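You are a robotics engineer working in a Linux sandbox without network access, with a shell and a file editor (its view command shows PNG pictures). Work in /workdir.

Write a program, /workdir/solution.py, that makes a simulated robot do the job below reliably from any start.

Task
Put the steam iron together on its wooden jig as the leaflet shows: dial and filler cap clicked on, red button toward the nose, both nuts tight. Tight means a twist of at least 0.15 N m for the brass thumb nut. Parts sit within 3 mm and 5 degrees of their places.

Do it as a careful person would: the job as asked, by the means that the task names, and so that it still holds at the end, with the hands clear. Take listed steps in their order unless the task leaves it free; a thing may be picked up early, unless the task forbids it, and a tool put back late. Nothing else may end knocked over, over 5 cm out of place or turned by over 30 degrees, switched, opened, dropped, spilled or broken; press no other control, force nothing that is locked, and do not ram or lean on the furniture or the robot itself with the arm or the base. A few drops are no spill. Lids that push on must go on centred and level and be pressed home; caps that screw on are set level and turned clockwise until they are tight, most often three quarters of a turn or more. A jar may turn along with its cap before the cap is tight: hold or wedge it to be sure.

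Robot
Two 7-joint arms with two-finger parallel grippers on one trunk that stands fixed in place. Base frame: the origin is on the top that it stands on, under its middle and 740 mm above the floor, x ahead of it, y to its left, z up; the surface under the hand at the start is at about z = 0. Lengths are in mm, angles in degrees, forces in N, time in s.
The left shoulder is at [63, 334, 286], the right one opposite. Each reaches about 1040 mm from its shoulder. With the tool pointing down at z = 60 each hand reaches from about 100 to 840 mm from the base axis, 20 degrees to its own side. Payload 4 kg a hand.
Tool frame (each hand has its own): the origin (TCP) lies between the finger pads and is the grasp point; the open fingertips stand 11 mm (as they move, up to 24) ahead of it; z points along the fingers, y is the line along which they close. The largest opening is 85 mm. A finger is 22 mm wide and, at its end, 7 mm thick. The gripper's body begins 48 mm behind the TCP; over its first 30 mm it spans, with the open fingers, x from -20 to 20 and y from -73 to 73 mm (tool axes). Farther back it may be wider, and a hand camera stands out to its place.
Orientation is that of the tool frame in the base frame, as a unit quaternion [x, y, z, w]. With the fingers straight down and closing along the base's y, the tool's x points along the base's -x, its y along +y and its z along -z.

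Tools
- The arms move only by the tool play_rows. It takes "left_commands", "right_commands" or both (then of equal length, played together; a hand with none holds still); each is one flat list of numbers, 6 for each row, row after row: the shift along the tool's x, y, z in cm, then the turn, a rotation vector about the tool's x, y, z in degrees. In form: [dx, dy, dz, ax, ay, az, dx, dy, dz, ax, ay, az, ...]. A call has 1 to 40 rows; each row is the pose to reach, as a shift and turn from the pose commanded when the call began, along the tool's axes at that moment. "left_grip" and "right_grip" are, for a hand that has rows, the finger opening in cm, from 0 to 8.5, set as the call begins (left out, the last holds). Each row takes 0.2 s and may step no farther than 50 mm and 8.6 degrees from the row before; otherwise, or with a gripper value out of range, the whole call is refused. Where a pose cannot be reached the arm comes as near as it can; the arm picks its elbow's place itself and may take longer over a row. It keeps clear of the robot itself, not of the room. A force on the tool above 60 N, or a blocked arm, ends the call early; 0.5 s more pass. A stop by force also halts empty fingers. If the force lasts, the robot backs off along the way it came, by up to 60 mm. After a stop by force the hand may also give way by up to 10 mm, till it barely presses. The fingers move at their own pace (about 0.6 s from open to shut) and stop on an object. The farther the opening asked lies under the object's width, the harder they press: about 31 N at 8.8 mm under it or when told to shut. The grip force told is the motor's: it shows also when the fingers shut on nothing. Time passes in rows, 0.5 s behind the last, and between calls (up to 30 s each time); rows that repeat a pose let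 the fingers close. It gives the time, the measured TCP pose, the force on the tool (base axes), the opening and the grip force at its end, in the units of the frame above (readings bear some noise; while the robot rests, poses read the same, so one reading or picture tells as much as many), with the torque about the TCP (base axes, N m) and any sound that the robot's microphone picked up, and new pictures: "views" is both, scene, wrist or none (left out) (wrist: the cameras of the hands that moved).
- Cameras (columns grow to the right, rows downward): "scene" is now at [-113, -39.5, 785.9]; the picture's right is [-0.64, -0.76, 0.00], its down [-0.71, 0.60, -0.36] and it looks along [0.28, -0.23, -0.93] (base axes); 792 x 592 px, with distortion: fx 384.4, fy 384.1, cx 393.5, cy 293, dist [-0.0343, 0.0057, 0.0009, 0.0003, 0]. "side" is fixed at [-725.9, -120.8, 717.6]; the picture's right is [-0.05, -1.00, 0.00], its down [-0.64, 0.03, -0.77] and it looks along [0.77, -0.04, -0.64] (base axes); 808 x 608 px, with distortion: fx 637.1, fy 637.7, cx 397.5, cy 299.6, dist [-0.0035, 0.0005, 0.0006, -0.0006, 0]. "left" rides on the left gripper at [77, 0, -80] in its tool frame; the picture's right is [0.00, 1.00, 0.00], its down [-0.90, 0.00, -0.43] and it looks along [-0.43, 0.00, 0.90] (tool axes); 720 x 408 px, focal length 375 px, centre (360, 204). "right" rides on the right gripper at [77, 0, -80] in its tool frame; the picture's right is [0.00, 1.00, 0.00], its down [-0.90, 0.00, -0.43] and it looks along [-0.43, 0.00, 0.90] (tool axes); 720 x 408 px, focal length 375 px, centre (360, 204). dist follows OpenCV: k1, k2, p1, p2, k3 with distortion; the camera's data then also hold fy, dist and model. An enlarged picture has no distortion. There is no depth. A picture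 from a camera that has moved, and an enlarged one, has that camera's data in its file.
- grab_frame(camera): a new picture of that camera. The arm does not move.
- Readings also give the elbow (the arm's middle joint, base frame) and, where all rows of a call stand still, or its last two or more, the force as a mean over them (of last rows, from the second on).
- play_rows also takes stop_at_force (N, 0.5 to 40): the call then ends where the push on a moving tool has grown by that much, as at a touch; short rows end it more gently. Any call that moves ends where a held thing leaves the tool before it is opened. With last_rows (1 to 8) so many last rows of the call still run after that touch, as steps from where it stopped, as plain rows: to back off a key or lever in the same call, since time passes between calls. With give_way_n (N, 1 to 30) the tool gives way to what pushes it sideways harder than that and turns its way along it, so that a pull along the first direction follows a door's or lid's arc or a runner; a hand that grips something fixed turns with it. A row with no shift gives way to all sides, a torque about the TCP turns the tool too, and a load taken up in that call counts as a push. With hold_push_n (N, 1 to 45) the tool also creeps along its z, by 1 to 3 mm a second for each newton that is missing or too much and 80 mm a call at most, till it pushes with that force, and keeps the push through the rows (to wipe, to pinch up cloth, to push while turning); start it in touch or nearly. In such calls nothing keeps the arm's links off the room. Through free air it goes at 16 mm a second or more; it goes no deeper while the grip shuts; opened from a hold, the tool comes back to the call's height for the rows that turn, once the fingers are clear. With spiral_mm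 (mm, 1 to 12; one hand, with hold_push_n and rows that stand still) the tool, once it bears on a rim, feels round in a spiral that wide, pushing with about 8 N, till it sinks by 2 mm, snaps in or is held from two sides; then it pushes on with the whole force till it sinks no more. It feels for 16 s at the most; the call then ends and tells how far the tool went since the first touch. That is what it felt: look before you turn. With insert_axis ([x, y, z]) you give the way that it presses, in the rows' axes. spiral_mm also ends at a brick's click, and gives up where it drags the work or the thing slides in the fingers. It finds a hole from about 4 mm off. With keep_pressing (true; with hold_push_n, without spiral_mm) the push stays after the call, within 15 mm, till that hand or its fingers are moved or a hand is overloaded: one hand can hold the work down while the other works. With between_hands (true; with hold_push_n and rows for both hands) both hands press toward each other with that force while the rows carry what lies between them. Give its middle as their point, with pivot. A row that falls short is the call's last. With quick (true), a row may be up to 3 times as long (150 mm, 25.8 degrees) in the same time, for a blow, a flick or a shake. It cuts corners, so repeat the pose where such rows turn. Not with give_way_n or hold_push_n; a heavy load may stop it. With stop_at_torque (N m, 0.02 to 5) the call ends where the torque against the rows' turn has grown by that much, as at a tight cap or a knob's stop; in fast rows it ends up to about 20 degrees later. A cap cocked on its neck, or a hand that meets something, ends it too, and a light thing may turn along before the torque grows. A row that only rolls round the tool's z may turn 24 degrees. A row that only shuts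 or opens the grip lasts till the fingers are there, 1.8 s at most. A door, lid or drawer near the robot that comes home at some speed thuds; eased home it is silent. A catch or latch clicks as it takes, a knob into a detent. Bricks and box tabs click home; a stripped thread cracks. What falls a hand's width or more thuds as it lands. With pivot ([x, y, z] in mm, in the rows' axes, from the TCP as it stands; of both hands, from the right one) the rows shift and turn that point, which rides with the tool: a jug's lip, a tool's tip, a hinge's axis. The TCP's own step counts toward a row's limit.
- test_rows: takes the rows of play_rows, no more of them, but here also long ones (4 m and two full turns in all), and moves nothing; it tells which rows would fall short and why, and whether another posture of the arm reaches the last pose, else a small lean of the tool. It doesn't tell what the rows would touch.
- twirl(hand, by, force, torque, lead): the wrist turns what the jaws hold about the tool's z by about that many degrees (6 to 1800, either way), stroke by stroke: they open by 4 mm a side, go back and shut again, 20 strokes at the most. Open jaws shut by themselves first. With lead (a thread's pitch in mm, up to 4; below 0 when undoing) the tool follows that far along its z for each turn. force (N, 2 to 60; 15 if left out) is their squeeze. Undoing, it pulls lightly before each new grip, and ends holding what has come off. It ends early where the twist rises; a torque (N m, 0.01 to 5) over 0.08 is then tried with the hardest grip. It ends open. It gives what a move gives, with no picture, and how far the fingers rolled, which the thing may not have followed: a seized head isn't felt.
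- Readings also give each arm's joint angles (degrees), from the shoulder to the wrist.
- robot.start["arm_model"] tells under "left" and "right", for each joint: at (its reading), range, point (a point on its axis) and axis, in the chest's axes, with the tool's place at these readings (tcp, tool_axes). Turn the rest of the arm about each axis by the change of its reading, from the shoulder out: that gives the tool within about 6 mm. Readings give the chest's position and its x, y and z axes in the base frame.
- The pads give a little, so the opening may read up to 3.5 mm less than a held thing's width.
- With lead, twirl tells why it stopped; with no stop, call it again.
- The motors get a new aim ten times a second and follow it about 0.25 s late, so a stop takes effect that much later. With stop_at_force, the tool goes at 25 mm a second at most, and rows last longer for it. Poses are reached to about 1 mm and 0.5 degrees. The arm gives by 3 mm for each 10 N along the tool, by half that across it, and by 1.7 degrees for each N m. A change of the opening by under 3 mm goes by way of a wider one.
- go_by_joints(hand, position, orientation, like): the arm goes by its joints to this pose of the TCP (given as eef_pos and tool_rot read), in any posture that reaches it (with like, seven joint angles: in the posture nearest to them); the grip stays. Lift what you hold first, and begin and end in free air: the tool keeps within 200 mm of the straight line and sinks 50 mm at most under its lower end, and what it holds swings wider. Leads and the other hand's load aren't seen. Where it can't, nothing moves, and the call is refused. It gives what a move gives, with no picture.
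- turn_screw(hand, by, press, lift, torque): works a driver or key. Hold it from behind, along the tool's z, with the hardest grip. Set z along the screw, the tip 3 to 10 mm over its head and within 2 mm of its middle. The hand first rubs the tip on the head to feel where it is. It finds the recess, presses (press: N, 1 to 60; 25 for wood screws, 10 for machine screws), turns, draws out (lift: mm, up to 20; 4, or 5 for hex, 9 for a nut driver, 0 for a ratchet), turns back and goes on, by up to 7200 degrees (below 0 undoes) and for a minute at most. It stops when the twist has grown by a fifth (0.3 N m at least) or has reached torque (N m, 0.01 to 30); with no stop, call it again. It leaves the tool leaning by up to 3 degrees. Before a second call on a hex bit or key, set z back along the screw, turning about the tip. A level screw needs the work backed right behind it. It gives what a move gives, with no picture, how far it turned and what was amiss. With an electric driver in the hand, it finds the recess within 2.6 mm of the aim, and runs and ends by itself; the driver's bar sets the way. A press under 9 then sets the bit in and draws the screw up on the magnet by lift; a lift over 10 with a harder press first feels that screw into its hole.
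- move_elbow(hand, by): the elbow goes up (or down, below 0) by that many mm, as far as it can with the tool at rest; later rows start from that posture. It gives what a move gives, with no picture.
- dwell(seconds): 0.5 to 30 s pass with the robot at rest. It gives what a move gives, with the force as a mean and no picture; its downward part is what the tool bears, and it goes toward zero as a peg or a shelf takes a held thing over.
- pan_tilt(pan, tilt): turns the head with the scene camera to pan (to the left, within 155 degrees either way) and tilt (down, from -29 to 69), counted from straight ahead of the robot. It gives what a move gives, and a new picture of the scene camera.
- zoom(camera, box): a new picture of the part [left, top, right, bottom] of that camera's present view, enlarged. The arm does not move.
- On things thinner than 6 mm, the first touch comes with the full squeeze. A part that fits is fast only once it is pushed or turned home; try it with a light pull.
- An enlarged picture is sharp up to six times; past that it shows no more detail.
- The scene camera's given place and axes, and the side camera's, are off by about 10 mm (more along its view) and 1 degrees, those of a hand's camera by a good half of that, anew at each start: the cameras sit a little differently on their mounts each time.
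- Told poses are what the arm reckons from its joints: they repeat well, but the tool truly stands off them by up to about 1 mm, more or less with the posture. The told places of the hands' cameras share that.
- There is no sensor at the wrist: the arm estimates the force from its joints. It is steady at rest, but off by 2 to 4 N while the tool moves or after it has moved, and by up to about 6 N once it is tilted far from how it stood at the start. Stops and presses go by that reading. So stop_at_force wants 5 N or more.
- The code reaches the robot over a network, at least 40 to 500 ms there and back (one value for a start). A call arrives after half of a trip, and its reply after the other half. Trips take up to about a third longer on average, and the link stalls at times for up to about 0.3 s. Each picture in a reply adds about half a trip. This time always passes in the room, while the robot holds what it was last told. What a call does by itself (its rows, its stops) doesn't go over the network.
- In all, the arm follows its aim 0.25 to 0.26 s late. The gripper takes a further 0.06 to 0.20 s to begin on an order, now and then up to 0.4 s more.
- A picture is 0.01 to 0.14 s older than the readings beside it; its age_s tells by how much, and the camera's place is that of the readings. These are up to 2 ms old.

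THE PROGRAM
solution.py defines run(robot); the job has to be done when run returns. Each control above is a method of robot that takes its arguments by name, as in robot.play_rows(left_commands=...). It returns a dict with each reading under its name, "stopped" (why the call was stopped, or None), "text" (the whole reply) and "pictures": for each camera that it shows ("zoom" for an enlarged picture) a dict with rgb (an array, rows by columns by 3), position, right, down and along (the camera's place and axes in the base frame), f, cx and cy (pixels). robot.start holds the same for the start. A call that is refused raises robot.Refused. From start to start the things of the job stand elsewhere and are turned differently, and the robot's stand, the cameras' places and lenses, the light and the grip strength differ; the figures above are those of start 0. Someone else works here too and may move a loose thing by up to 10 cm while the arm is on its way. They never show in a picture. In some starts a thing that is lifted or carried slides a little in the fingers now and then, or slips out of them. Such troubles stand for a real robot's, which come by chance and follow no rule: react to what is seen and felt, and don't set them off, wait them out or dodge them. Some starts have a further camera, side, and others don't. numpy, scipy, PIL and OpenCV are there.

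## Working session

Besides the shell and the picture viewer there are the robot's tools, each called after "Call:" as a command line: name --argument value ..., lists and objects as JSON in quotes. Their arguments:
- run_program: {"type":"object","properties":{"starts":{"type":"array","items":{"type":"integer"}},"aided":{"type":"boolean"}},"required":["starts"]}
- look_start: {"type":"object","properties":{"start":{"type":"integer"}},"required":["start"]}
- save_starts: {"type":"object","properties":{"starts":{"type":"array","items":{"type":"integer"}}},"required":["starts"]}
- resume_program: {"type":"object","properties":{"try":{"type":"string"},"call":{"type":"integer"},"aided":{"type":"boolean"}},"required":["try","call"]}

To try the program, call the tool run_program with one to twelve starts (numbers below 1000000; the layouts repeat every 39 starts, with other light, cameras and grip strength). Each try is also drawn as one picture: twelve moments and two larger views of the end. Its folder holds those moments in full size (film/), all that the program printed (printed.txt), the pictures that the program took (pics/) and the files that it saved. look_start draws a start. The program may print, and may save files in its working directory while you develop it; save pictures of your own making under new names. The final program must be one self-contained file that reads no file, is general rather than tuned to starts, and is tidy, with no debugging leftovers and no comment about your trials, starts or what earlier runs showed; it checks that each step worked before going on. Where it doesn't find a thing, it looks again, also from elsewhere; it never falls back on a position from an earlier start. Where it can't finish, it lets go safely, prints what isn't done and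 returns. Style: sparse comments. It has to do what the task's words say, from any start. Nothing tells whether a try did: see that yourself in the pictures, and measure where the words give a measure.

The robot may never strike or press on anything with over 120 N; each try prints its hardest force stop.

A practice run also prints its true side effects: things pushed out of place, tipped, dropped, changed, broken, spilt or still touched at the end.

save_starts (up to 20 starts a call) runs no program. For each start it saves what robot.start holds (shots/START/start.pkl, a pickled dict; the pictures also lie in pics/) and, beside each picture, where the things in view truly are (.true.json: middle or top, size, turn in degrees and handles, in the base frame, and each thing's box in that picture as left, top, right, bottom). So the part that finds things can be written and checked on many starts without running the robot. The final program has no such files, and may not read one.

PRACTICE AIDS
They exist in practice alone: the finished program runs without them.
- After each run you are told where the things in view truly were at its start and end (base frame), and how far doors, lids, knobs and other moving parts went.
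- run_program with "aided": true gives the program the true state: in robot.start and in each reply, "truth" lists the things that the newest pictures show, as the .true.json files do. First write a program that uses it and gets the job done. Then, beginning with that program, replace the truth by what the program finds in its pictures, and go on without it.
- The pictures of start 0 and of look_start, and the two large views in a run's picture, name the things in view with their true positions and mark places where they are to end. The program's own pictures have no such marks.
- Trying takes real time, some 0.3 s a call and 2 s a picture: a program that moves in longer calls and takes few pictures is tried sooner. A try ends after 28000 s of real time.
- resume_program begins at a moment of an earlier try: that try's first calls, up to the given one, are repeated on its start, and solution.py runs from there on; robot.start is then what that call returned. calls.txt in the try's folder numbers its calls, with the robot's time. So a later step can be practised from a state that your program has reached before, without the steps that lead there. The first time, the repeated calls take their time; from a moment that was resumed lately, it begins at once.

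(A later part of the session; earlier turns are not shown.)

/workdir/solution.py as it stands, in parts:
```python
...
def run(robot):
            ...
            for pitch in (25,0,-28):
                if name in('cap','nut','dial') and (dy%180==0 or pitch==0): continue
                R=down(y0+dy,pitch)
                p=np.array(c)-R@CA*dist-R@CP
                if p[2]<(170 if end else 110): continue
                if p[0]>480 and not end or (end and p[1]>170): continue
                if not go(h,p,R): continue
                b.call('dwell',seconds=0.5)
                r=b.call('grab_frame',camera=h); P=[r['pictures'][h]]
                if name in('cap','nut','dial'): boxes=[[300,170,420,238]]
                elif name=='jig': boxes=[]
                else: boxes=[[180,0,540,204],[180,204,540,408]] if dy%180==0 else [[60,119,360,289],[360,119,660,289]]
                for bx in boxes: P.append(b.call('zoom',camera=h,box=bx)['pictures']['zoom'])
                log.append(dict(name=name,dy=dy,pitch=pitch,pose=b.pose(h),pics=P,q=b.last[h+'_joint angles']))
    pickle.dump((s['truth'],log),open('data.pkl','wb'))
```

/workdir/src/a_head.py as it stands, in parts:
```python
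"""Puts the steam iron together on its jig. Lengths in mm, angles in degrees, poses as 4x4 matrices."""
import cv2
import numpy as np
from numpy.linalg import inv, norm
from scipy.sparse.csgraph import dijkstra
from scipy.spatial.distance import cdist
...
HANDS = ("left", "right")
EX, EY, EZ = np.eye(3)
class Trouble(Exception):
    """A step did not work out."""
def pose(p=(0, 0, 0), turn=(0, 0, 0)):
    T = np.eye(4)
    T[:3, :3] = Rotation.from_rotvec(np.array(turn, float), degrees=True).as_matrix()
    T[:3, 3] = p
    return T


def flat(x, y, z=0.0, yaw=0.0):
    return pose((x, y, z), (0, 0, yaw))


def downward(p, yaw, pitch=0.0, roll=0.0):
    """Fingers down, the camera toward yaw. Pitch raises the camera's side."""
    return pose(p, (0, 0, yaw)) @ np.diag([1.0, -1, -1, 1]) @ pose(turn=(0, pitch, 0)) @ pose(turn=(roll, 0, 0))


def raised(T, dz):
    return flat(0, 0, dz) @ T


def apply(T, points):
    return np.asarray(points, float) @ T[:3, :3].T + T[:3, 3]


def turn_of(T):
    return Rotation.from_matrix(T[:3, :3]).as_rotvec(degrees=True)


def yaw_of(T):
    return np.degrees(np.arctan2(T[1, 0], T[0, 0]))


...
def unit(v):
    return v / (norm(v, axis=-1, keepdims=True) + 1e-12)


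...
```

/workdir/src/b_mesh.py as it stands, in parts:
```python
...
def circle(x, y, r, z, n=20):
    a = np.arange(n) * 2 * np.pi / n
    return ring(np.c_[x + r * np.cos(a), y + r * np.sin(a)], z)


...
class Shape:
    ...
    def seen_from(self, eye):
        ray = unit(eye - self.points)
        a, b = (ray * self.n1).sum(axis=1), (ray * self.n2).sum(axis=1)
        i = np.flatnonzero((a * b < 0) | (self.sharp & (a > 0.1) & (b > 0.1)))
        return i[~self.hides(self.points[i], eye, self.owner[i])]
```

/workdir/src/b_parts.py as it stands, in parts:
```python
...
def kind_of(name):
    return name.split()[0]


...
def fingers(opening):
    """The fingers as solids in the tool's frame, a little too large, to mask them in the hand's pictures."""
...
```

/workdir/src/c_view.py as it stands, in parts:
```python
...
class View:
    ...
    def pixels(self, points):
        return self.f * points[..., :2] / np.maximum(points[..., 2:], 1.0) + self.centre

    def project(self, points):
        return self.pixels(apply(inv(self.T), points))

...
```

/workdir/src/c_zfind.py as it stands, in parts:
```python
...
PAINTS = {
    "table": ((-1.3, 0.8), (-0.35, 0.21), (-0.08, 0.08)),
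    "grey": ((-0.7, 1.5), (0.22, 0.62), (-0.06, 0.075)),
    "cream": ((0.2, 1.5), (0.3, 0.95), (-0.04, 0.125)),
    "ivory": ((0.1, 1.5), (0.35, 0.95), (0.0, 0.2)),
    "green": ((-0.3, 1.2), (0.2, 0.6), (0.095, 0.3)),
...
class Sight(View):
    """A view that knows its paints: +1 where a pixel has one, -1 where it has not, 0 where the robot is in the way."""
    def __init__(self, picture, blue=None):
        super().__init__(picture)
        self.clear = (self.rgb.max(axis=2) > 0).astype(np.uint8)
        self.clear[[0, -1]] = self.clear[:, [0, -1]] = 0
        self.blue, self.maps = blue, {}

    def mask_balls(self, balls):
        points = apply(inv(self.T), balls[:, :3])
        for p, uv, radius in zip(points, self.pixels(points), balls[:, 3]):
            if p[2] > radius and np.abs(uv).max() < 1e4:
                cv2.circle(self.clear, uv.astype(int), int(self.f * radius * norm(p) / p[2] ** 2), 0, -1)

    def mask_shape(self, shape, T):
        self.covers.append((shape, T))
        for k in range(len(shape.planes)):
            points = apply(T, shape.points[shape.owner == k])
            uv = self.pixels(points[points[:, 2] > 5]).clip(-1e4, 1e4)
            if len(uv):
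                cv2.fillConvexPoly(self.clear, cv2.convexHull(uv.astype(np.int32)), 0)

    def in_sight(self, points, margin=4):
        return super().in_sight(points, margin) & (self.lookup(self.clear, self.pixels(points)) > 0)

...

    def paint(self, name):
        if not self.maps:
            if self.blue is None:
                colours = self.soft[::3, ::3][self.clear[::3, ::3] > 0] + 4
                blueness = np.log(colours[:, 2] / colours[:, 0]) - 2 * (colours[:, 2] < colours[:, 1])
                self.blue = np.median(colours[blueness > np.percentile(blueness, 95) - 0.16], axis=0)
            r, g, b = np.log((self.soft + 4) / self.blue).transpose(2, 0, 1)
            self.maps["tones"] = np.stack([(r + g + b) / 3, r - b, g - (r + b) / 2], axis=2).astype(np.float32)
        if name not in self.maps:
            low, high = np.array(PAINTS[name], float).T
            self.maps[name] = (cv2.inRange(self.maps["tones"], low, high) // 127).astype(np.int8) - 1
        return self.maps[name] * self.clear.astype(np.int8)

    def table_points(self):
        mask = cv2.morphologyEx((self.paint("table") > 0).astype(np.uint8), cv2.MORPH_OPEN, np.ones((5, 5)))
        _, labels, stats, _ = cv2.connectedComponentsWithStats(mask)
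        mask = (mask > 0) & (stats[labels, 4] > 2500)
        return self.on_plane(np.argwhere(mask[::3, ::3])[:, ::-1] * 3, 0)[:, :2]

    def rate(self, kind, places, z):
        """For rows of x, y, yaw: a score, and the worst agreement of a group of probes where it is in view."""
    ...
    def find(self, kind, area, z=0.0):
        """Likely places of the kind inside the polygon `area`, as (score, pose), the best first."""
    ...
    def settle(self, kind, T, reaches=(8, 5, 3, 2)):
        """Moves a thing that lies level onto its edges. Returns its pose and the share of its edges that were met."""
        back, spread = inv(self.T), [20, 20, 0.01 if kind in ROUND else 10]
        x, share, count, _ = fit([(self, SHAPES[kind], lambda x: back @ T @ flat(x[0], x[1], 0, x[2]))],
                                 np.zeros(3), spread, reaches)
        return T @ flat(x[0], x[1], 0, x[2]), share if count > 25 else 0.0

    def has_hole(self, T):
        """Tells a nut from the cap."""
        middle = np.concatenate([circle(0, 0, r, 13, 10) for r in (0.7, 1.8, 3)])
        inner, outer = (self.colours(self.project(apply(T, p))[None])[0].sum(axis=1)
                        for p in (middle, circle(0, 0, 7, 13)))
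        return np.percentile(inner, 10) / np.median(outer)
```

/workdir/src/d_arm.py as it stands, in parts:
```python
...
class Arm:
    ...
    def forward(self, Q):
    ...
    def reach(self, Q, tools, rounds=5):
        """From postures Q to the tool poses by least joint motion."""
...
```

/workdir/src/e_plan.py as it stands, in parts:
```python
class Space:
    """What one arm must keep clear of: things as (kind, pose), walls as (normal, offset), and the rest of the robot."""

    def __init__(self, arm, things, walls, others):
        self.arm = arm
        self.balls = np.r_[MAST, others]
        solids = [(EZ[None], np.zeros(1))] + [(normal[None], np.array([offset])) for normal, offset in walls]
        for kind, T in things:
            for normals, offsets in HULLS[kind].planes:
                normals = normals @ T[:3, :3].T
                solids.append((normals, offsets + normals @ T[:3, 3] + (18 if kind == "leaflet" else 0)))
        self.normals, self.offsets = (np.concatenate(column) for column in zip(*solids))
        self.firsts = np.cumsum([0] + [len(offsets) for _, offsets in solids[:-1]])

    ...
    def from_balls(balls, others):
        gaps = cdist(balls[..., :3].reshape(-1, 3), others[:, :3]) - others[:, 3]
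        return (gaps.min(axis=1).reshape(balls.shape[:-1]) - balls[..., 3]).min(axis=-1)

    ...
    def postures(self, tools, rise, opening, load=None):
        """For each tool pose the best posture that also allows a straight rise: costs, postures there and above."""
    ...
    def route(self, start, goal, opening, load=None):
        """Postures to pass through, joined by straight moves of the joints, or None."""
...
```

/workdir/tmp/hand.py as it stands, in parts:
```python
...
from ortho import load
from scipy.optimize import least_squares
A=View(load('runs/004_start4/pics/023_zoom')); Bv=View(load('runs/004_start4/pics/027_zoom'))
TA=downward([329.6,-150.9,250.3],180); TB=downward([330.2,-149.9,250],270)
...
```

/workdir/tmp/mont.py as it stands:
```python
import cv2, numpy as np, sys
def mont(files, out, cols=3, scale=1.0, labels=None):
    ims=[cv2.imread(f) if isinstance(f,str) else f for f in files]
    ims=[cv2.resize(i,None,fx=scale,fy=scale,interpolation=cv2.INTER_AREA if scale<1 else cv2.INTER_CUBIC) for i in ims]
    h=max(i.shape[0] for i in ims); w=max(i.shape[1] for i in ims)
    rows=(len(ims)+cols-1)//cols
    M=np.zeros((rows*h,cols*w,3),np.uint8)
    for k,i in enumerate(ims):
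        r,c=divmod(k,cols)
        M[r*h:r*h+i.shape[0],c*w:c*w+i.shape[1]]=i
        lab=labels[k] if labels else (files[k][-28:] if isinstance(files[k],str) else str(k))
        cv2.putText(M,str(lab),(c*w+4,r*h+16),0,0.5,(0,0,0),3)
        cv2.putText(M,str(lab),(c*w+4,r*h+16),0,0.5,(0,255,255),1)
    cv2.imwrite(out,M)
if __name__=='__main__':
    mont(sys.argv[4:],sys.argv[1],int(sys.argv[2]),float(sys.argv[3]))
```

```bash
cd /workdir && cat > src/f_rig.py <<'E'


# ---------------------------------------------------------------- moving and looking

class Rig:
    """The robot's controls, with its latest readings and what is known of its cameras."""

    def __init__(self, robot):
        self.robot, self.state = robot, dict(robot.start)
        chest = np.array(self.state["chest position"])
        self.arms = {hand: Arm(self.state["arm_model"][hand], chest) for hand in HANDS}
        self.lens = {camera: np.eye(4) for camera in (*HANDS, "scene")}
        self.blue = {}

    def call(self, name, **arguments):
        try:
            reply = getattr(self.robot, name)(**arguments)
        except self.robot.Refused as refusal:
            raise Trouble(f"{name} was refused: {refusal}") from None
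        self.state.update(reply)
        trace(self, name, arguments, reply)  #dbg
        return reply

    def read(self, hand, name):
        return np.array(self.state[f"{hand}_{name}"], float)

    def tool(self, hand):
        T = pose(self.read(hand, "eef_pos"))
        T[:3, :3] = Rotation.from_quat(self.read(hand, "tool_rot")).as_matrix()
        return T

    def joints(self, hand):
        return self.read(hand, "joint angles")

    def opening(self, hand):
        return float(self.read(hand, "gripper_width"))

    def body(self, hand):
        return self.arms[hand].body(self.joints(hand), self.opening(hand))

    def rows(self, hand, rows, grip=None, **options):
        options[hand + "_commands"] = np.ravel(rows).astype(float).tolist()
        if grip is not None:
            options[hand + "_grip"] = float(np.clip(grip, 0, 85)) / 10
        return self.call("play_rows", **options)

    def grip(self, hand, opening):
        self.rows(hand, np.zeros((3, 6)), opening)

    def move(self, hand, goal, pace=25.0, **options):
        """Goes straight to a pose by `pace` mm a row. Returns why it stopped short, if it did."""
        while True:
            step = inv(self.tool(hand)) @ goal
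            whole = np.r_[step[:3, 3] / 10, turn_of(step)]
            count = int(max(10 * norm(whole[:3]) / pace, norm(whole[3:]) / 5)) + 1
            shares = np.arange(1, count + 1)[:38] / count
            stopped = self.rows(hand, np.r_[shares, shares[-1]][:, None] * whole, **options)["stopped"]
            if stopped or count <= 38:
                return stopped
            if norm((inv(self.tool(hand)) @ goal)[:3, 3]) > norm(step[:3, 3]) - 10 * pace:
                return "the arm falls short"

    def go(self, hand, goal, within=3.0, **options):
        """Moves through free air and corrects what the joints' friction leaves over."""
        for _ in range(4):
            stopped = self.move(hand, goal, **options)
            if stopped:
                raise Trouble(f"the {hand} arm was stopped: {stopped}")
            miss = inv(self.tool(hand)) @ goal
            if norm(miss[:3, 3]) + 0.5 * norm(turn_of(miss)) < within:
                return
        if norm(miss[:3, 3]) > 4:
            raise Trouble(f"the {hand} arm falls short")

    def follow(self, hand, postures):
        """Goes by the joints, in hops so short that the robot has no choice of way."""
        arm = self.arms[hand]
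        for goal in postures:
            start = self.joints(hand)
            for hops in range(int(np.abs(goal - start)[:6].max() / 50) + 1, 9):
                Q = np.linspace(start, goal, 2 * hops + 1)
                tools = arm.forward(Q)[2]
                bulge = tools[1::2, :3, 3] - (tools[:-1:2, :3, 3] + tools[2::2, :3, 3]) / 2
                if norm(bulge, axis=1).max() < 70 and bulge[:, 2].min() > -25:
                    break
            for q, T in zip(Q[2::2], tools[2::2]):
                turn = Rotation.from_matrix(T[:3, :3]).as_quat()
                stopped = self.call("go_by_joints", hand=hand, position=T[:3, 3].tolist(), orientation=turn.tolist(),
                                    like=q.tolist())["stopped"]
                if stopped:
                    raise Trouble(f"the {hand} arm was stopped: {stopped}")

    def sight(self, camera, picture, whole=True):
        sight = Sight(picture, None if whole and camera == "scene" else self.blue.get(camera))
        sight.camera, sight.told, sight.T = camera, sight.T, sight.T @ self.lens[camera]
        balls = np.concatenate([MAST[:-6]] + [self.arms[h].stand if h == camera else self.body(h) for h in HANDS])
        sight.mask_balls(balls + [0, 0, 0, 6 if camera == "scene" else 0])
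        if camera != "scene":
            sight.mask_shape(fingers(self.opening(camera)), inv(MOUNT @ self.lens[camera]))
        if whole:
            self.blue[camera] = sight.balance()
        return sight

    def look(self, camera):
        return self.sight(camera, self.call("grab_frame", camera=camera)["pictures"][camera])

    def magnify(self, sight, points):
        """An enlarged picture of the part of a fresh sight that holds the points."""
        uv = sight.project(points).clip(0, sight.size)
        half = sight.size * np.clip(((np.ptp(uv, axis=0) + 16) / sight.size).max(), 1 / 6, 1) / 2
        middle = np.clip((uv.min(axis=0) + uv.max(axis=0)) / 2, half, sight.size - half)
        box = np.r_[middle - half, middle + half].astype(int).tolist()
        return self.sight(sight.camera, self.call("zoom", camera=sight.camera, box=box)["pictures"]["zoom"], False)
E
python - <<'E'
s=open('/workdir/src/c_zfind.py').read()
a=s.index('    def paint('); b=s.index('    def table_points(')
s=s[:a]+'''    def balance(self):
        """Measures the table's blue; what was known of it stays where too little of the table shows."""
        colours = self.soft[::3, ::3][self.clear[::3, ::3] > 0] + 4
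        blueness = np.log(colours[:, 2] / colours[:, 0]) - 2 * (colours[:, 2] < colours[:, 1])
        bluest = np.percentile(blueness, 95) if self.blue is None else np.log(self.blue[2] / self.blue[0]) + 0.04
        if np.mean(blueness > bluest - 0.16) > 0.04:
            self.blue = np.median(colours[blueness > bluest - 0.16], axis=0)
        return self.blue

    def paint(self, name):
        if not self.maps:
            r, g, b = np.log((self.soft + 4) / self.blue).transpose(2, 0, 1)
            self.maps["tones"] = np.stack([(r + g + b) / 3, r - b, g - (r + b) / 2], axis=2).astype(np.float32)
        if name not in self.maps:
            low, high = np.array(PAINTS[name], float).T
            self.maps[name] = (cv2.inRange(self.maps["tones"], low, high) // 127).astype(np.int8) - 1
        return self.maps[name] * self.clear.astype(np.int8)

'''+s[b:]
s=s.replace("self.blue, self.maps = blue, {}","self.blue, self.maps = blue, {}\n        self.camera, self.told = None, self.T")
open('/workdir/src/c_zfind.py','w').write(s)
s=open('/workdir/src/e_plan.py').read()
s=s.replace('''things, walls, others):
        self.arm = arm
        self.balls = np.r_[MAST, others]
        solids = [(EZ[None], np.zeros(1))] + [(normal[None], np.array([offset])) for normal, offset in walls]
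''','''things, walls, others):
        self.arm = arm
        self.balls = np.r_[MAST, others]
        solids = [(normal[None], np.array([offset])) for normal, offset in [(EZ, 0.0)] + walls]
''')
open('/workdir/src/e_plan.py','w').write(s)
E
cat > src/g_bench.py <<'E'


# ---------------------------------------------------------------- what stands where

@dataclass(eq=False)
class Thing:
    kind: str
    T: np.ndarray
    trust: float = 1.0

    def covers(self, other):
        normals, offsets = HULLS[self.kind].planes[0]
        points = apply(inv(self.T) @ other.T, HULLS[other.kind].points * [0.6, 0.6, 0]) * [1, 1, 0] + EZ
        return bool(((points @ normals.T - offsets).max(axis=1) < 0).any())


class Bench:
    """The table, the things on it, and the ways between them."""

    def __init__(self, rig):
        self.rig = rig
        self.loose, self.mounted, self.jig, self.iron = [], [], None, None
        self.table, self.area, self.walls, self.parks = np.zeros((0, 2)), None, [], {}
        self.first_bodies = np.concatenate([MAST] + [rig.body(hand) for hand in HANDS])

    def measure_table(self, sight):
        """Any edge of the table may have a wall behind it, unless the robot already stood out over it."""
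        self.table = np.r_[self.table, sight.table_points()]
        if len(self.table) < 500:
            raise Trouble("the table is not in view")
        self.area = cv2.boxPoints(cv2.minAreaRect(self.table.astype(np.float32))).astype(float)
        self.walls = []
        for corner, inward in zip(self.area, unit(np.roll(self.area, -1, axis=0) - self.area)):
            normal, edge = np.r_[inward, 0], inward @ corner
            if (self.first_bodies[:, :3] @ normal - self.first_bodies[:, 3]).min() > edge - 60:
                self.walls.append((normal, min(edge + 25, *(normal @ a.shoulder - 85 for a in self.rig.arms.values()))))

    def stack(self):
        on_jig = [Thing(kind_of(name), self.iron @ SEATS[name]) for name in self.mounted]
        return ([] if self.jig is None else [Thing("jig", self.jig)]) + on_jig

    def missing(self):
        """How many of each kind should lie about but are not known of."""
        kinds = ["leaflet"] + ["jig"] * (self.jig is None) + [kind_of(n) for n in SEATS if n not in self.mounted]
        return Counter(kinds) - Counter(thing.kind for thing in self.loose)

    def note(self, sight):
        """Takes over what a sight shows of the loose things."""
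        for thing in self.stack()[1:]:
            sight.mask_shape(HULLS[thing.kind], inv(sight.T) @ thing.T)
        wanted = self.missing() + Counter(thing.kind for thing in self.loose)
        near, hits = sight.camera != "scene", []
        for kind in {"cap" if kind == "nut" else kind for kind in wanted}:
            for score, T in sight.find(kind, self.area):
                T, share = sight.settle(kind, T, (8, 5, 3, 2) if near else (12, 8, 6))
                hits.append(Thing(kind, T, score * (0.5 + 0.5 * share) * (1 if near else 0.8)))
        kept = [Thing(old.kind, old.T, min(old.trust, 0.9 * old.trust + 0.05)) for old in self.loose
                if sight.rate(old.kind, np.array([[*old.T[:2, 3], yaw_of(old.T)]]), old.T[2, 3])[0][0] > -0.25]
        self.loose = []
        for thing in sorted(hits + kept, key=lambda thing: -thing.trust - (thing.kind == "shield") * 0.15):
            if any(thing.covers(other) or other.covers(thing) for other in self.loose + self.stack()[:1]):
                continue
            if thing.kind == "cap" and thing in hits and not ("cap" in wanted and self.is_cap(sight, thing)):
                thing.kind = "nut"
            if wanted[thing.kind] > 0:
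                wanted[thing.kind] -= 1
                self.loose.append(thing)
        report(self, sight)  #dbg

    def is_cap(self, sight, thing):
        if sight.f / norm(thing.T[:3, 3] - sight.T[:3, 3]) < 0.8:
            sight = self.rig.magnify(sight, apply(thing.T, HULLS["cap"].points))
        T, _ = sight.settle("cap", thing.T, (5, 3, 2))
        log("   hole", round(sight.has_hole(T), 2), T[:2, 3])  #dbg
        return sight.has_hole(T) > 0.85

    def space(self, hand, without=(), walls=(), parked=True):
        other = HANDS[1 - HANDS.index(hand)]
        things = [(t.kind, t.T) for t in self.loose + self.stack() if t not in without and t.kind not in without]
        body = self.rig.arms[other].body(self.parks[other]) if parked else self.rig.body(other)
        return Space(self.rig.arms[hand], things, self.walls + list(walls), body)

    def choose_parks(self):
        """Each arm rests folded over its own stand, pointing away from the table's middle as far as walls allow."""
        for hand, arm in self.rig.arms.items():
            Q = np.array([(turn, lean, 0, 90 - lean, 0, 90, 90) for turn in range(-165, 166, 15) for lean in (-12, 0)])
            room = Space(arm, [], self.walls, MAST).room(Q, 85)
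            away = norm(arm.forward(Q)[2][:, :2, 3] - self.area.mean(axis=0) / 2, axis=1)
            self.parks[hand] = Q[(away - 30 * np.maximum(0, 20 - room) - 0.3 * np.abs(Q[:, 0])).argmax()].astype(float)

    def park(self, hand, walls=()):
        if np.abs(self.rig.joints(hand) - self.parks[hand])[:6].max() > 12:
            self.drive(self.space(hand, walls=walls, parked=False), hand, self.parks[hand])

    def travel(self, hand, posture, load=None):
        self.park(HANDS[1 - HANDS.index(hand)])
        self.drive(self.space(hand), hand, posture, load)

    def drive(self, space, hand, posture, load=None):
        way = space.route(self.rig.joints(hand), posture, self.rig.opening(hand), load)
        if way is None:
            raise Trouble(f"there is no way for the {hand} arm")
        self.rig.follow(hand, way)

    def viewpoints(self, hand, target, distances, pitches=(0, 25, 45)):
        """Postures from which a hand's camera has a free view of a point: costs, postures, the cameras' poses."""
        tools = []
        for yaw, pitch, distance in product(range(-180, 180, 30), pitches, distances):
            T = downward((0, 0, 0), yaw, pitch)
            tools.append(flat(*target - apply(T @ MOUNT, distance * EZ)) @ T)
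        tools, space = np.array(tools), self.space(hand, walls=[(EZ, 150.0)])
        cost, Q, _ = space.postures(tools, 0, 85)
        sightlines = np.linspace(target + 10 * EZ, (tools @ MOUNT)[:, :3, 3], 12, axis=1)
        free = space.from_balls(np.dstack([sightlines, np.zeros((len(tools), 12))]), np.r_[space.balls, space.arm.stand])
        ok = np.isfinite(cost) & (free > 0)
        return cost[ok], Q[ok], tools[ok] @ MOUNT

    def survey(self):
        """Lifts and parks the arms, and looks the table over with the head."""
        rig = self.rig
        self.measure_table(rig.sight("scene", rig.state["pictures"]["scene"]))
        for pan in (-50, 50):
            self.measure_table(self.glance(pan))
        self.choose_parks()
        for hand, arm in rig.arms.items():
            q = rig.joints(hand)[None]
            tool = arm.forward(q)[2]
            rig.follow(hand, arm.reach(q, raised(tool, max(360 - tool[0, 2, 3], 10)))[0])
        for hand in sorted(HANDS, key=lambda hand: abs(rig.joints(hand)[0] - self.parks[hand][0])):
            self.park(hand, [(EZ, 280.0)])
        for pan in (50, 0, -50):
            sight = self.glance(pan)
            self.measure_table(sight)
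            self.note(sight)
        if self.missing()["jig"] or self.missing()["leaflet"]:
            for pan in (-110, 110):
                self.note(self.glance(pan))
        if self.missing()["jig"]:
            raise Trouble("the jig was not found")

    def glance(self, pan):
        return self.rig.sight("scene", self.rig.call("pan_tilt", pan=pan, tilt=62)["pictures"]["scene"])

    def calibrate(self, hand):
        """Finds how a hand's camera truly sits, and the jig's place, from several views of the empty jig."""
        rig, sights, turns = self.rig, [], []
        jig = next((thing.T for thing in self.loose + self.stack() if thing.kind == "jig"))
        cost, Q, cameras = self.viewpoints(hand, apply(jig, (-10, 0, JIG_TOP)), (270, 340), (0, 25))
        found = []
        while len(found) < 5 and np.isfinite(cost).any() and len(turns) < 8:
            novelty = np.min([norm(cameras[:, :3, :3] - R, axis=(1, 2)) for R in turns] or [0 * cost], axis=0)
            k = (cost / 6 + np.abs(Q - rig.joints(hand)).max(axis=1) / 200 - np.minimum(novelty, 1.7)).argmin()
            cost[k] = np.inf
            turns.append(cameras[k, :3, :3])
            try:
                self.travel(hand, Q[k])
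            except Trouble:
                continue
            rig.call("dwell", seconds=0.5)
            sight = rig.look(hand)
            for _, T in sight.find("jig", self.area)[:1]:
                start = inv(sight.T) @ T
                x, share, count, _ = fit([(sight, SHAPES["jig"], lambda x: start @ pose(x[:3], x[3:]))], np.zeros(6),
                                         [10, 10, 10, 3, 3, 3], (8, 5, 3, 2, 1.5))
                log("  calib view", round(share, 2), count, x)  #dbg
                if share > 0.6 and count > 150:
                    sights.append(sight)
                    found.append(start @ pose(x[:3], x[3:]))
        if len(found) < 3:
            return False
        corners, jig = BOARD[1], sights[0].T @ found[0]

        def misses(x):
            seen = [apply(sight.told @ pose(x[:3], x[3:6]) @ T, corners) for sight, T in zip(sights, found)]
            return np.r_[np.ravel(seen - apply(flat(x[6], x[7], 0, x[8]), corners)), x[:3] / 30, x[3:6] / 5]

        best = least_squares(misses, np.r_[np.zeros(6), jig[:2, 3], yaw_of(jig)], loss="soft_l1", f_scale=0.5)
        log("calibrated", hand, best.x, "rms", np.std(best.fun[:-6]).round(2))  #dbg
        rig.lens[hand], self.jig = pose(best.x[:3], best.x[3:6]), flat(*best.x[6:8], 0, best.x[8])
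        self.iron = raised(self.jig, JIG_TOP)
        self.loose = [thing for thing in self.loose if thing.kind != "jig"]
        for sight in sights:
            sight.T = sight.told @ rig.lens[hand]
        return sights
E
python - <<'E'
s=open('/workdir/src/a_head.py').read()
s=s.replace("import cv2\n","from collections import Counter\nfrom dataclasses import dataclass\nfrom itertools import product\n\nimport cv2\n")
s=s.replace("from scipy.sparse","from scipy.optimize import least_squares\nfrom scipy.sparse")
open('/workdir/src/a_head.py','w').write(s)
E
mkdir -p dev && cat > dev/hooks.py <<'E'

import pickle, time
np.set_printoptions(precision=2, suppress=True, linewidth=190)
NAMES={'sole plate':'plate','cream heat shield':'shield','green water tank':'tank','grey handle':'handle','black heat dial':'dial','yellow filler cap':'cap','brass thumb nut':'nut','leaflet':'leaflet'}
DBG={'n':0,'truth':[],'verbose':0}
def log(*a): print(f"[{DBG['n']}]",*a)
def trace(rig,name,a,r):
    DBG['n']+=1
    if 'truth' in r: DBG['truth']=r['truth']
    ex=[l for l in r['text'].split('\n') if l.strip() and not l.startswith(('left_','right_','chest','head','clock','truth'))]
    h=a.get('hand') or ('left' if 'left_commands' in a else 'right' if 'right_commands' in a else None)
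    if name=='go_by_joints':
        d=np.abs(rig.joints(h)-a['like']).max()
        if d>6: log('  posture off',h,rig.joints(h)-a['like'])
        ex=ex[1:]
    if h and (r['stopped'] or DBG['verbose'] and name!='go_by_joints' or any('sound' in l or 'hear' in l for l in ex)):
        log(' >',name,{k:v for k,v in a.items() if 'commands' not in k and k not in('position','like','orientation')},'t',r.get('clock'),rig.read(h,'eef_pos'),'F',rig.read(h,'force'),'w',rig.opening(h),rig.read(h,'finger_force'),'|',r['stopped'],'|',' / '.join(ex)[:400])
def report(b,s):
    log('note',s.camera,' '.join(f'{t.kind[:2]}({t.T[0,3]:.0f},{t.T[1,3]:.0f}'+('' if t.kind in ROUND else f',{yaw_of(t.T):.0f}')+f'|{t.trust:.2f})' for t in sorted(b.loose,key=lambda t:t.kind)),'MISSING '+' '.join(b.missing()) if b.missing() else '')
def snap(name,sight,items,s=1):
    img=cv2.resize(sight.rgb[...,::-1],None,fx=s,fy=s,interpolation=cv2.INTER_CUBIC)
    for (shape,T),col in zip(items,[(255,0,255),(0,255,0),(0,0,255),(255,255,0),(255,0,0),(0,255,255)]*3):
        i=shape.seen_from(inv(T)[:3,3]); P=apply(T,shape.points[i]); ok=sight.in_sight(P)
        for u in (sight.pixels(P[ok])+.5)*s-.5: cv2.circle(img,(int(u[0]*16),int(u[1]*16)),12,col,-1,cv2.LINE_AA,4)
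    cv2.imwrite(f"d{DBG['n']:03d}_{name}.jpg",img,[1,92])
E
cat > dev/exp1.py <<'E'

def run(robot):
    rig=Rig(robot); b=Bench(rig)
    b.survey(); log('parks',b.parks,'walls',b.walls,rig.state['clock'])
    for h in HANDS:
        ss=b.calibrate(h); log(rig.state['clock'])
        for s in ss or []:
            b.is_cap=lambda sight,thing: sight.has_hole(sight.settle('cap',thing.T,(5,3,2))[0])>.85
            b.note(s)
    h='right'
    for tgt in ([0,0,90],[60,330,100]):
        cost,Q,C=b.viewpoints(h,np.array(tgt)+[60,0,0],(300,400),(25,45,60))
        used=[]
        for k in np.argsort(cost):
            if all(norm(C[k,:3,3]-u)>200 for u in used) and len(used)<3:
                used.append(C[k,:3,3]); b.travel(h,Q[k]); rig.call('dwell',seconds=.5); rig.look(h); log('body view')
    pickle.dump((rig.lens,b.jig,[(t.kind,t.T) for t in b.loose]),open('state.pkl','wb'))
E
cat > tmp/build.sh <<'E'
#!/bin/bash
# build.sh [dev extra files...]: dev build when given "dev"
cd /workdir
if [ "$1" = dev ]; then shift; cat src/*.py dev/hooks.py "$@" > solution.py
else cat src/*.py | grep -v '#dbg' > solution.py; fi
python -c "import ast;ast.parse(open('solution.py').read())" && wc -l solution.py
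E
chmod +x tmp/build.sh; tmp/build.sh dev dev/exp1.py
sed -i 's#^for f in sorted(glob.glob(./workdir/src/\*.py.)):#for f in sorted(glob.glob("/workdir/src/*.py"))+["/workdir/dev/hooks.py"]:#' tmp/dev2.py; head -5 tmp/dev2.py
```

```text
1060 solution.py
import pickle,sys,json,os,glob,time
sys.path.insert(0,'/workdir/tmp')
from mont import mont
for f in sorted(glob.glob("/workdir/src/*.py"))+["/workdir/dev/hooks.py"]: exec(compile(open(f).read(),f,'exec'))
np.set_printoptions(precision=2,suppress=True,linewidth=170)
```

Call:
run_program --starts '[4,12]'

```text
start 4: the program crashed; ended at 15 s after 7 calls; force stops 0; side effects: none; picture: runs/006_start4/film.png
truly, at the start (base frame, mm): sole plate middle [201.0, 232.0, 67.0], turned -97.0 degrees; cream heat shield middle [203.0, -460.0, 9.0], turned -87.0 degrees; green water tank middle [437.0, 276.0, 19.0], turned 70.0 degrees; grey handle middle [402.0, -372.0, 33.0], turned 42.0 degrees; black heat dial middle [433.0, -202.0, 8.0], turned -21.0 degrees; yellow filler cap middle [473.0, -25.0, 8.0], turned 65.0 degrees; brass thumb nut middle [108.0, -4.0, 7.0], turned 163.0 degrees; brass thumb nut middle [376.0, 56.0, 7.0], turned 61.0 degrees; leaflet middle [610.0, -108.0, 133.0], turned -92.0 degrees
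truly, at the end (base frame, mm): sole plate middle [201.0, 232.0, 67.0], turned -97.0 degrees; cream heat shield middle [203.0, -460.0, 9.0], turned -87.0 degrees; green water tank middle [437.0, 276.0, 19.0], turned 70.0 degrees; grey handle middle [402.0, -372.0, 33.0], turned 42.0 degrees; black heat dial middle [433.0, -202.0, 8.0], turned -21.0 degrees; yellow filler cap middle [473.0, -25.0, 8.0], turned 65.0 degrees; brass thumb nut middle [108.0, -4.0, 7.0], turned 163.0 degrees; brass thumb nut middle [376.0, 56.0, 7.0], turned 61.0 degrees
[7]   posture off right [14.6 -0.6 14.6  0.6  0.  -0.2 -0.1]
Traceback (most recent call last):
  File "solution.py", line 1047, in run
    b.survey(); log('parks',b.parks,'walls',b.walls,rig.state['clock'])
    ~~~~~~~~^^
  File "solution.py", line 964, in survey
    self.park(hand, [(EZ, 280.0)])
    ~~~~~~~~~^^^^^^^^^^^^^^^^^^^^^
  File "solution.py", line 927, in park
    self.drive(self.space(hand, walls=walls, parked=False), hand, self.parks[hand])
    ~~~~~~~~~~^^^^^^^^^^^^^^^^^^^^^^^^^^^^^^^^^^^^^^^^^^^^^^^^^^^^^^^^^^^^^^^^^^^^^
  File "solution.py", line 936, in drive
    raise Trouble(f"there is no way for the {hand} arm")
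<run_path>.Trouble: there is no way for the left arm

start 12: the program ran to its end; ended at 143 s after 68 calls; force stops 0; side effects: none; picture: runs/006_start12/film.png
truly, at the start (base frame, mm): sole plate middle [207.0, -86.0, 67.0], turned 6.0 degrees; cream heat shield middle [744.0, -217.0, 9.0], turned 23.0 degrees; green water tank middle [205.0, 70.0, 19.0], turned 165.0 degrees; grey handle middle [864.0, 102.0, 33.0], turned 4.0 degrees; black heat dial middle [515.0, 101.0, 8.0], turned -132.0 degrees; yellow filler cap middle [587.0, 82.0, 8.0], turned -23.0 degrees; brass thumb nut middle [643.0, 113.0, 7.0], turned -28.0 degrees; brass thumb nut middle [744.0, 114.0, 7.0], turned -119.0 degrees; leaflet middle [599.0, 277.0, 133.0], turned -3.0 degrees
truly, at the end (base frame, mm): sole plate middle [207.0, -86.0, 67.0], turned 6.0 degrees; cream heat shield middle [744.0, -217.0, 9.0], turned 23.0 degrees; green water tank middle [205.0, 70.0, 19.0], turned 165.0 degrees; grey handle middle [864.0, 102.0, 33.0], turned 4.0 degrees; black heat dial middle [515.0, 101.0, 8.0], turned -132.0 degrees; yellow filler cap middle [587.0, 82.0, 8.0], turned -23.0 degrees; brass thumb nut middle [643.0, 113.0, 7.0], turned -28.0 degrees; brass thumb nut middle [744.0, 114.0, 7.0], turned -119.0 degrees; leaflet middle [599.0, 277.0, 133.0], turned -3.0 degrees
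8 -1.2 ]
[34]   calib view 0.93 649 [ 3.71 -4.09 -3.48 -0.32  0.18  0.81]
[37]   calib view 0.87 466 [-6.09  2.5  -8.49  1.47  0.61  1.75]
[37] calibrated left [  8.94   2.    -3.63   0.13  -0.23   1.52 508.99 -40.3   -1.72] rms 1.55
[37] 73.3
[37] note left ca(590,80|0.98) di(518,101|1.00) ha(918,82,3|0.62) le(644,266,-7|0.52) nu(790,98|0.74) nu(683,99|0.73) pl(219,-106,6|0.71) sh(740,-225,21|0.63) ta(220,53,164|0.69) 
[37] note left ca(591,80|1.00) di(519,102|1.00) ha(918,82,3|0.60) le(644,266,-7|0.52) pl(219,-106,6|0.69) sh(740,-225,21|0.62) ta(220,53,164|0.67) MISSING nut
[37] note left ca(590,80|0.96) di(518,101|1.00) ha(918,82,3|0.59) le(644,266,-7|0.52) nu(647,109|0.73) pl(219,-106,6|0.67) sh(737,-225,21|0.82) ta(220,53,164|0.66) MISSING nut
[37] note left ca(590,80|1.00) di(518,101|0.95) ha(918,82,3|0.58) le(644,266,-7|0.52) nu(747,106|0.77) nu(646,108|0.73) pl(219,-106,6|0.66) sh(737,-225,21|0.78) ta(220,53,164|0.64) 
[37] note left ca(590,80|0.95) di(518,100|1.00) ha(918,82,3|0.58) le(644,266,-7|0.52) nu(747,106|0.74) nu(646,108|0.71) pl(219,-106,6|0.64) sh(737,-225,21|0.76) ta(220,53,164|0.63) 
[42]   calib view 0.95 643 [-1.03 -1.23 -0.48  0.06  0.71 -2.11]
[45]   calib view 0.97 700 [-0.02 -0.21 -2.98 -0.98  0.08  0.73]
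[51]   calib view 0.81 691 [ 1.11  4.78 -2.96 -0.48 -0.87 -1.95]
[54]   calib view 0.95 699 [-8.54 -5.48 -0.38 -0.13 -0.85  0.39]
[60]   calib view 0.95 670 [ 4.69 -7.32 -0.2   0.51  0.04  0.38]
[60] calibrated right [  1.56   5.38  -0.29  -0.24   0.67   0.66 510.64 -40.56  -0.26] rms 0.24
[60] 122.5
[60] note right ca(589,82|0.98) di(516,101|1.00) ha(918,82,3|0.57) le(644,266,-7|0.51) nu(744,111|0.82) nu(643,111|0.75) pl(219,-106,6|0.63) sh(737,-225,21|0.73) ta(220,53,164|0.61) 
[60] note right ca(589,82|0.93) di(516,101|1.00) ha(918,82,3|0.56) le(644,266,-7|0.51) nu(744,111|0.79) nu(643,111|0.73) pl(219,-106,6|0.61) sh(737,-225,21|0.71) ta(220,53,164|0.60) 
[60] note right ca(588,81|1.00) di(516,101|0.95) ha(918,82,3|0.56) le(644,266,-7|0.51) nu(744,111|0.76) nu(643,111|0.70) pl(219,-106,6|0.60) sh(737,-225,21|0.69) ta(220,53,164|0.59) 
[60] note right ca(588,81|0.95) di(516,101|1.00) ha(918,82,3|0.55) le(644,266,-7|0.51) nu(744,111|0.82) nu(643,111|0.76) pl(219,-106,6|0.59) sh(737,-225,21|0.67) ta(220,53,164|0.58) 
[60] note right ca(589,82|0.97) di(516,101|1.00) ha(918,82,3|0.54) le(644,266,-7|0.51) nu(744,111|0.78) nu(643,111|0.73) pl(219,-106,6|0.58) sh(744,-220,23|0.66) ta(220,53,164|0.58) 
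[64] body view
[68] body view
```

```bash
cd /workdir && head -32 runs/006_start12/printed.txt | cut -c1-330; sed -n 1,40p runs/006_start12/calls.txt | cut -c1-150 | tail -24; ls runs/006_start12/pics | grep png | tr '\n' ' '
```

```text
[8] note scene le(531,285,-4|0.28) pl(183,-83,175|0.21) ta(210,77,166|0.63) MISSING jig shield dial cap handle nut
[10]    hole 0.25 [788.81  98.17]
[11]    hole 0.19 [682.12  98.62]
[12]    hole 1.0 [625.86  68.19]
[12] note scene ca(626,68|0.77) di(550,89|0.70) ha(918,82,3|0.64) ji(543,-56,-1|0.72) le(644,266,-7|0.53) nu(790,98|0.80) nu(683,99|0.79) pl(225,-96,6|0.76) sh(792,-241,21|0.65) ta(215,65,166|0.63) 
[13] note scene ca(626,68|0.74) di(550,89|0.68) ha(918,82,3|0.63) ji(543,-56,-1|0.70) le(644,266,-7|0.53) nu(790,98|0.77) nu(683,99|0.76) pl(219,-106,6|0.74) sh(773,-254,22|0.65) ta(220,53,164|0.72) 
[13] parks {'left': array([ 0.,  0.,  0., 90.,  0., 90., 90.]), 'right': array([ 0.,  0.,  0., 90.,  0., 90., 90.])} walls [(array([ 1.  , -0.02,  0.  ]), np.float64(-167.73256903442078)), (array([0.02, 1.  , 0.  ]), np.float64(-413.2578334202223)), (array([-1.  ,  0.02,  0.  ]), np.float64(-1245.144342774118)), (array([-0.02, -
[16]   calib view 0.93 644 [ 6.23 -4.5  -3.53 -0.24  0.12  0.57]
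[19]   calib view 0.96 613 [ 6.14  0.33 -3.29 -0.29 -0.19  0.22]
[28]   calib view 0.95 599 [ 0.66  3.99 -3.57 -0.29  0.28 -1.2 ]
[34]   calib view 0.93 649 [ 3.71 -4.09 -3.48 -0.32  0.18  0.81]
[37]   calib view 0.87 466 [-6.09  2.5  -8.49  1.47  0.61  1.75]
[37] calibrated left [  8.94   2.    -3.63   0.13  -0.23   1.52 508.99 -40.3   -1.72] rms 1.55
[37] 73.3
[37] note left ca(590,80|0.98) di(518,101|1.00) ha(918,82,3|0.62) le(644,266,-7|0.52) nu(790,98|0.74) nu(683,99|0.73) pl(219,-106,6|0.71) sh(740,-225,21|0.63) ta(220,53,164|0.69) 
[37] note left ca(591,80|1.00) di(519,102|1.00) ha(918,82,3|0.60) le(644,266,-7|0.52) pl(219,-106,6|0.69) sh(740,-225,21|0.62) ta(220,53,164|0.67) MISSING nut
[37] note left ca(590,80|0.96) di(518,101|1.00) ha(918,82,3|0.59) le(644,266,-7|0.52) nu(647,109|0.73) pl(219,-106,6|0.67) sh(737,-225,21|0.82) ta(220,53,164|0.66) MISSING nut
[37] note left ca(590,80|1.00) di(518,101|0.95) ha(918,82,3|0.58) le(644,266,-7|0.52) nu(747,106|0.77) nu(646,108|0.73) pl(219,-106,6|0.66) sh(737,-225,21|0.78) ta(220,53,164|0.64) 
[37] note left ca(590,80|0.95) di(518,100|1.00) ha(918,82,3|0.58) le(644,266,-7|0.52) nu(747,106|0.74) nu(646,108|0.71) pl(219,-106,6|0.64) sh(737,-225,21|0.76) ta(220,53,164|0.63) 
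[42]   calib view 0.95 643 [-1.03 -1.23 -0.48  0.06  0.71 -2.11]
[45]   calib view 0.97 700 [-0.02 -0.21 -2.98 -0.98  0.08  0.73]
[51]   calib view 0.81 691 [ 1.11  4.78 -2.96 -0.48 -0.87 -1.95]
[54]   calib view 0.95 699 [-8.54 -5.48 -0.38 -0.13 -0.85  0.39]
[60]   calib view 0.95 670 [ 4.69 -7.32 -0.2   0.51  0.04  0.38]
[60] calibrated right [  1.56   5.38  -0.29  -0.24   0.67   0.66 510.64 -40.56  -0.26] rms 0.24
[60] 122.5
[60] note right ca(589,82|0.98) di(516,101|1.00) ha(918,82,3|0.57) le(644,266,-7|0.51) nu(744,111|0.82) nu(643,111|0.75) pl(219,-106,6|0.63) sh(737,-225,21|0.73) ta(220,53,164|0.61) 
[60] note right ca(589,82|0.93) di(516,101|1.00) ha(918,82,3|0.56) le(644,266,-7|0.51) nu(744,111|0.79) nu(643,111|0.73) pl(219,-106,6|0.61) sh(737,-225,21|0.71) ta(220,53,164|0.60) 
[60] note right ca(588,81|1.00) di(516,101|0.95) ha(918,82,3|0.56) le(644,266,-7|0.51) nu(744,111|0.76) nu(643,111|0.70) pl(219,-106,6|0.60) sh(737,-225,21|0.69) ta(220,53,164|0.59) 
[60] note right ca(588,81|0.95) di(516,101|1.00) ha(918,82,3|0.55) le(644,266,-7|0.51) nu(744,111|0.82) nu(643,111|0.76) pl(219,-106,6|0.59) sh(737,-225,21|0.67) ta(220,53,164|0.58) 
[60] note right ca(589,82|0.97) di(516,101|1.00) ha(918,82,3|0.54) le(644,266,-7|0.51) nu(744,111|0.78) nu(643,111|0.73) pl(219,-106,6|0.58) sh(744,-220,23|0.66) ta(220,53,164|0.58) 
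[64] body view
17 35.5 s go_by_joints
18 36.7 s dwell
19 36.9 s grab_frame
20 46.6 s go_by_joints
21 47.8 s dwell
22 48.0 s grab_frame
23 53.5 s go_by_joints
24 54.7 s dwell
25 54.9 s grab_frame
26 57.6 s go_by_joints
27 58.8 s dwell
28 59.0 s grab_frame
29 61.4 s go_by_joints
30 62.5 s dwell
31 62.7 s grab_frame
32 67.5 s go_by_joints
33 68.7 s dwell
34 68.9 s grab_frame
35 72.1 s go_by_joints
36 73.3 s dwell
37 73.5 s grab_frame
38 78.7 s go_by_joints
39 81.3 s go_by_joints
40 83.8 s go_by_joints
000_left.png 000_right.png 000_scene.png 000_side.png 001_scene.png 002_scene.png 009_scene.png 010_scene.png 011_zoom.png 012_zoom.png 013_zoom.png 014_scene.png 018_left.png 022_left.png 026_left.png 030_left.png 034_left.png 037_left.png 041_left.png 045_left.png 052_right.png 056_right.png 060_right.png 064_right.png 067_right.png 071_right.png 075_right.png 080_right.png 085_right.png 
```

```bash
cd /workdir && P=runs/006_start12/pics; python tmp/mont.py tmp/m1.png 3 0.85 $P/0{18,22,26,30,34,37,41,45}_left.png $P/08{0,5}_right.png $P/010_scene.png
```

```text
(no output)
```

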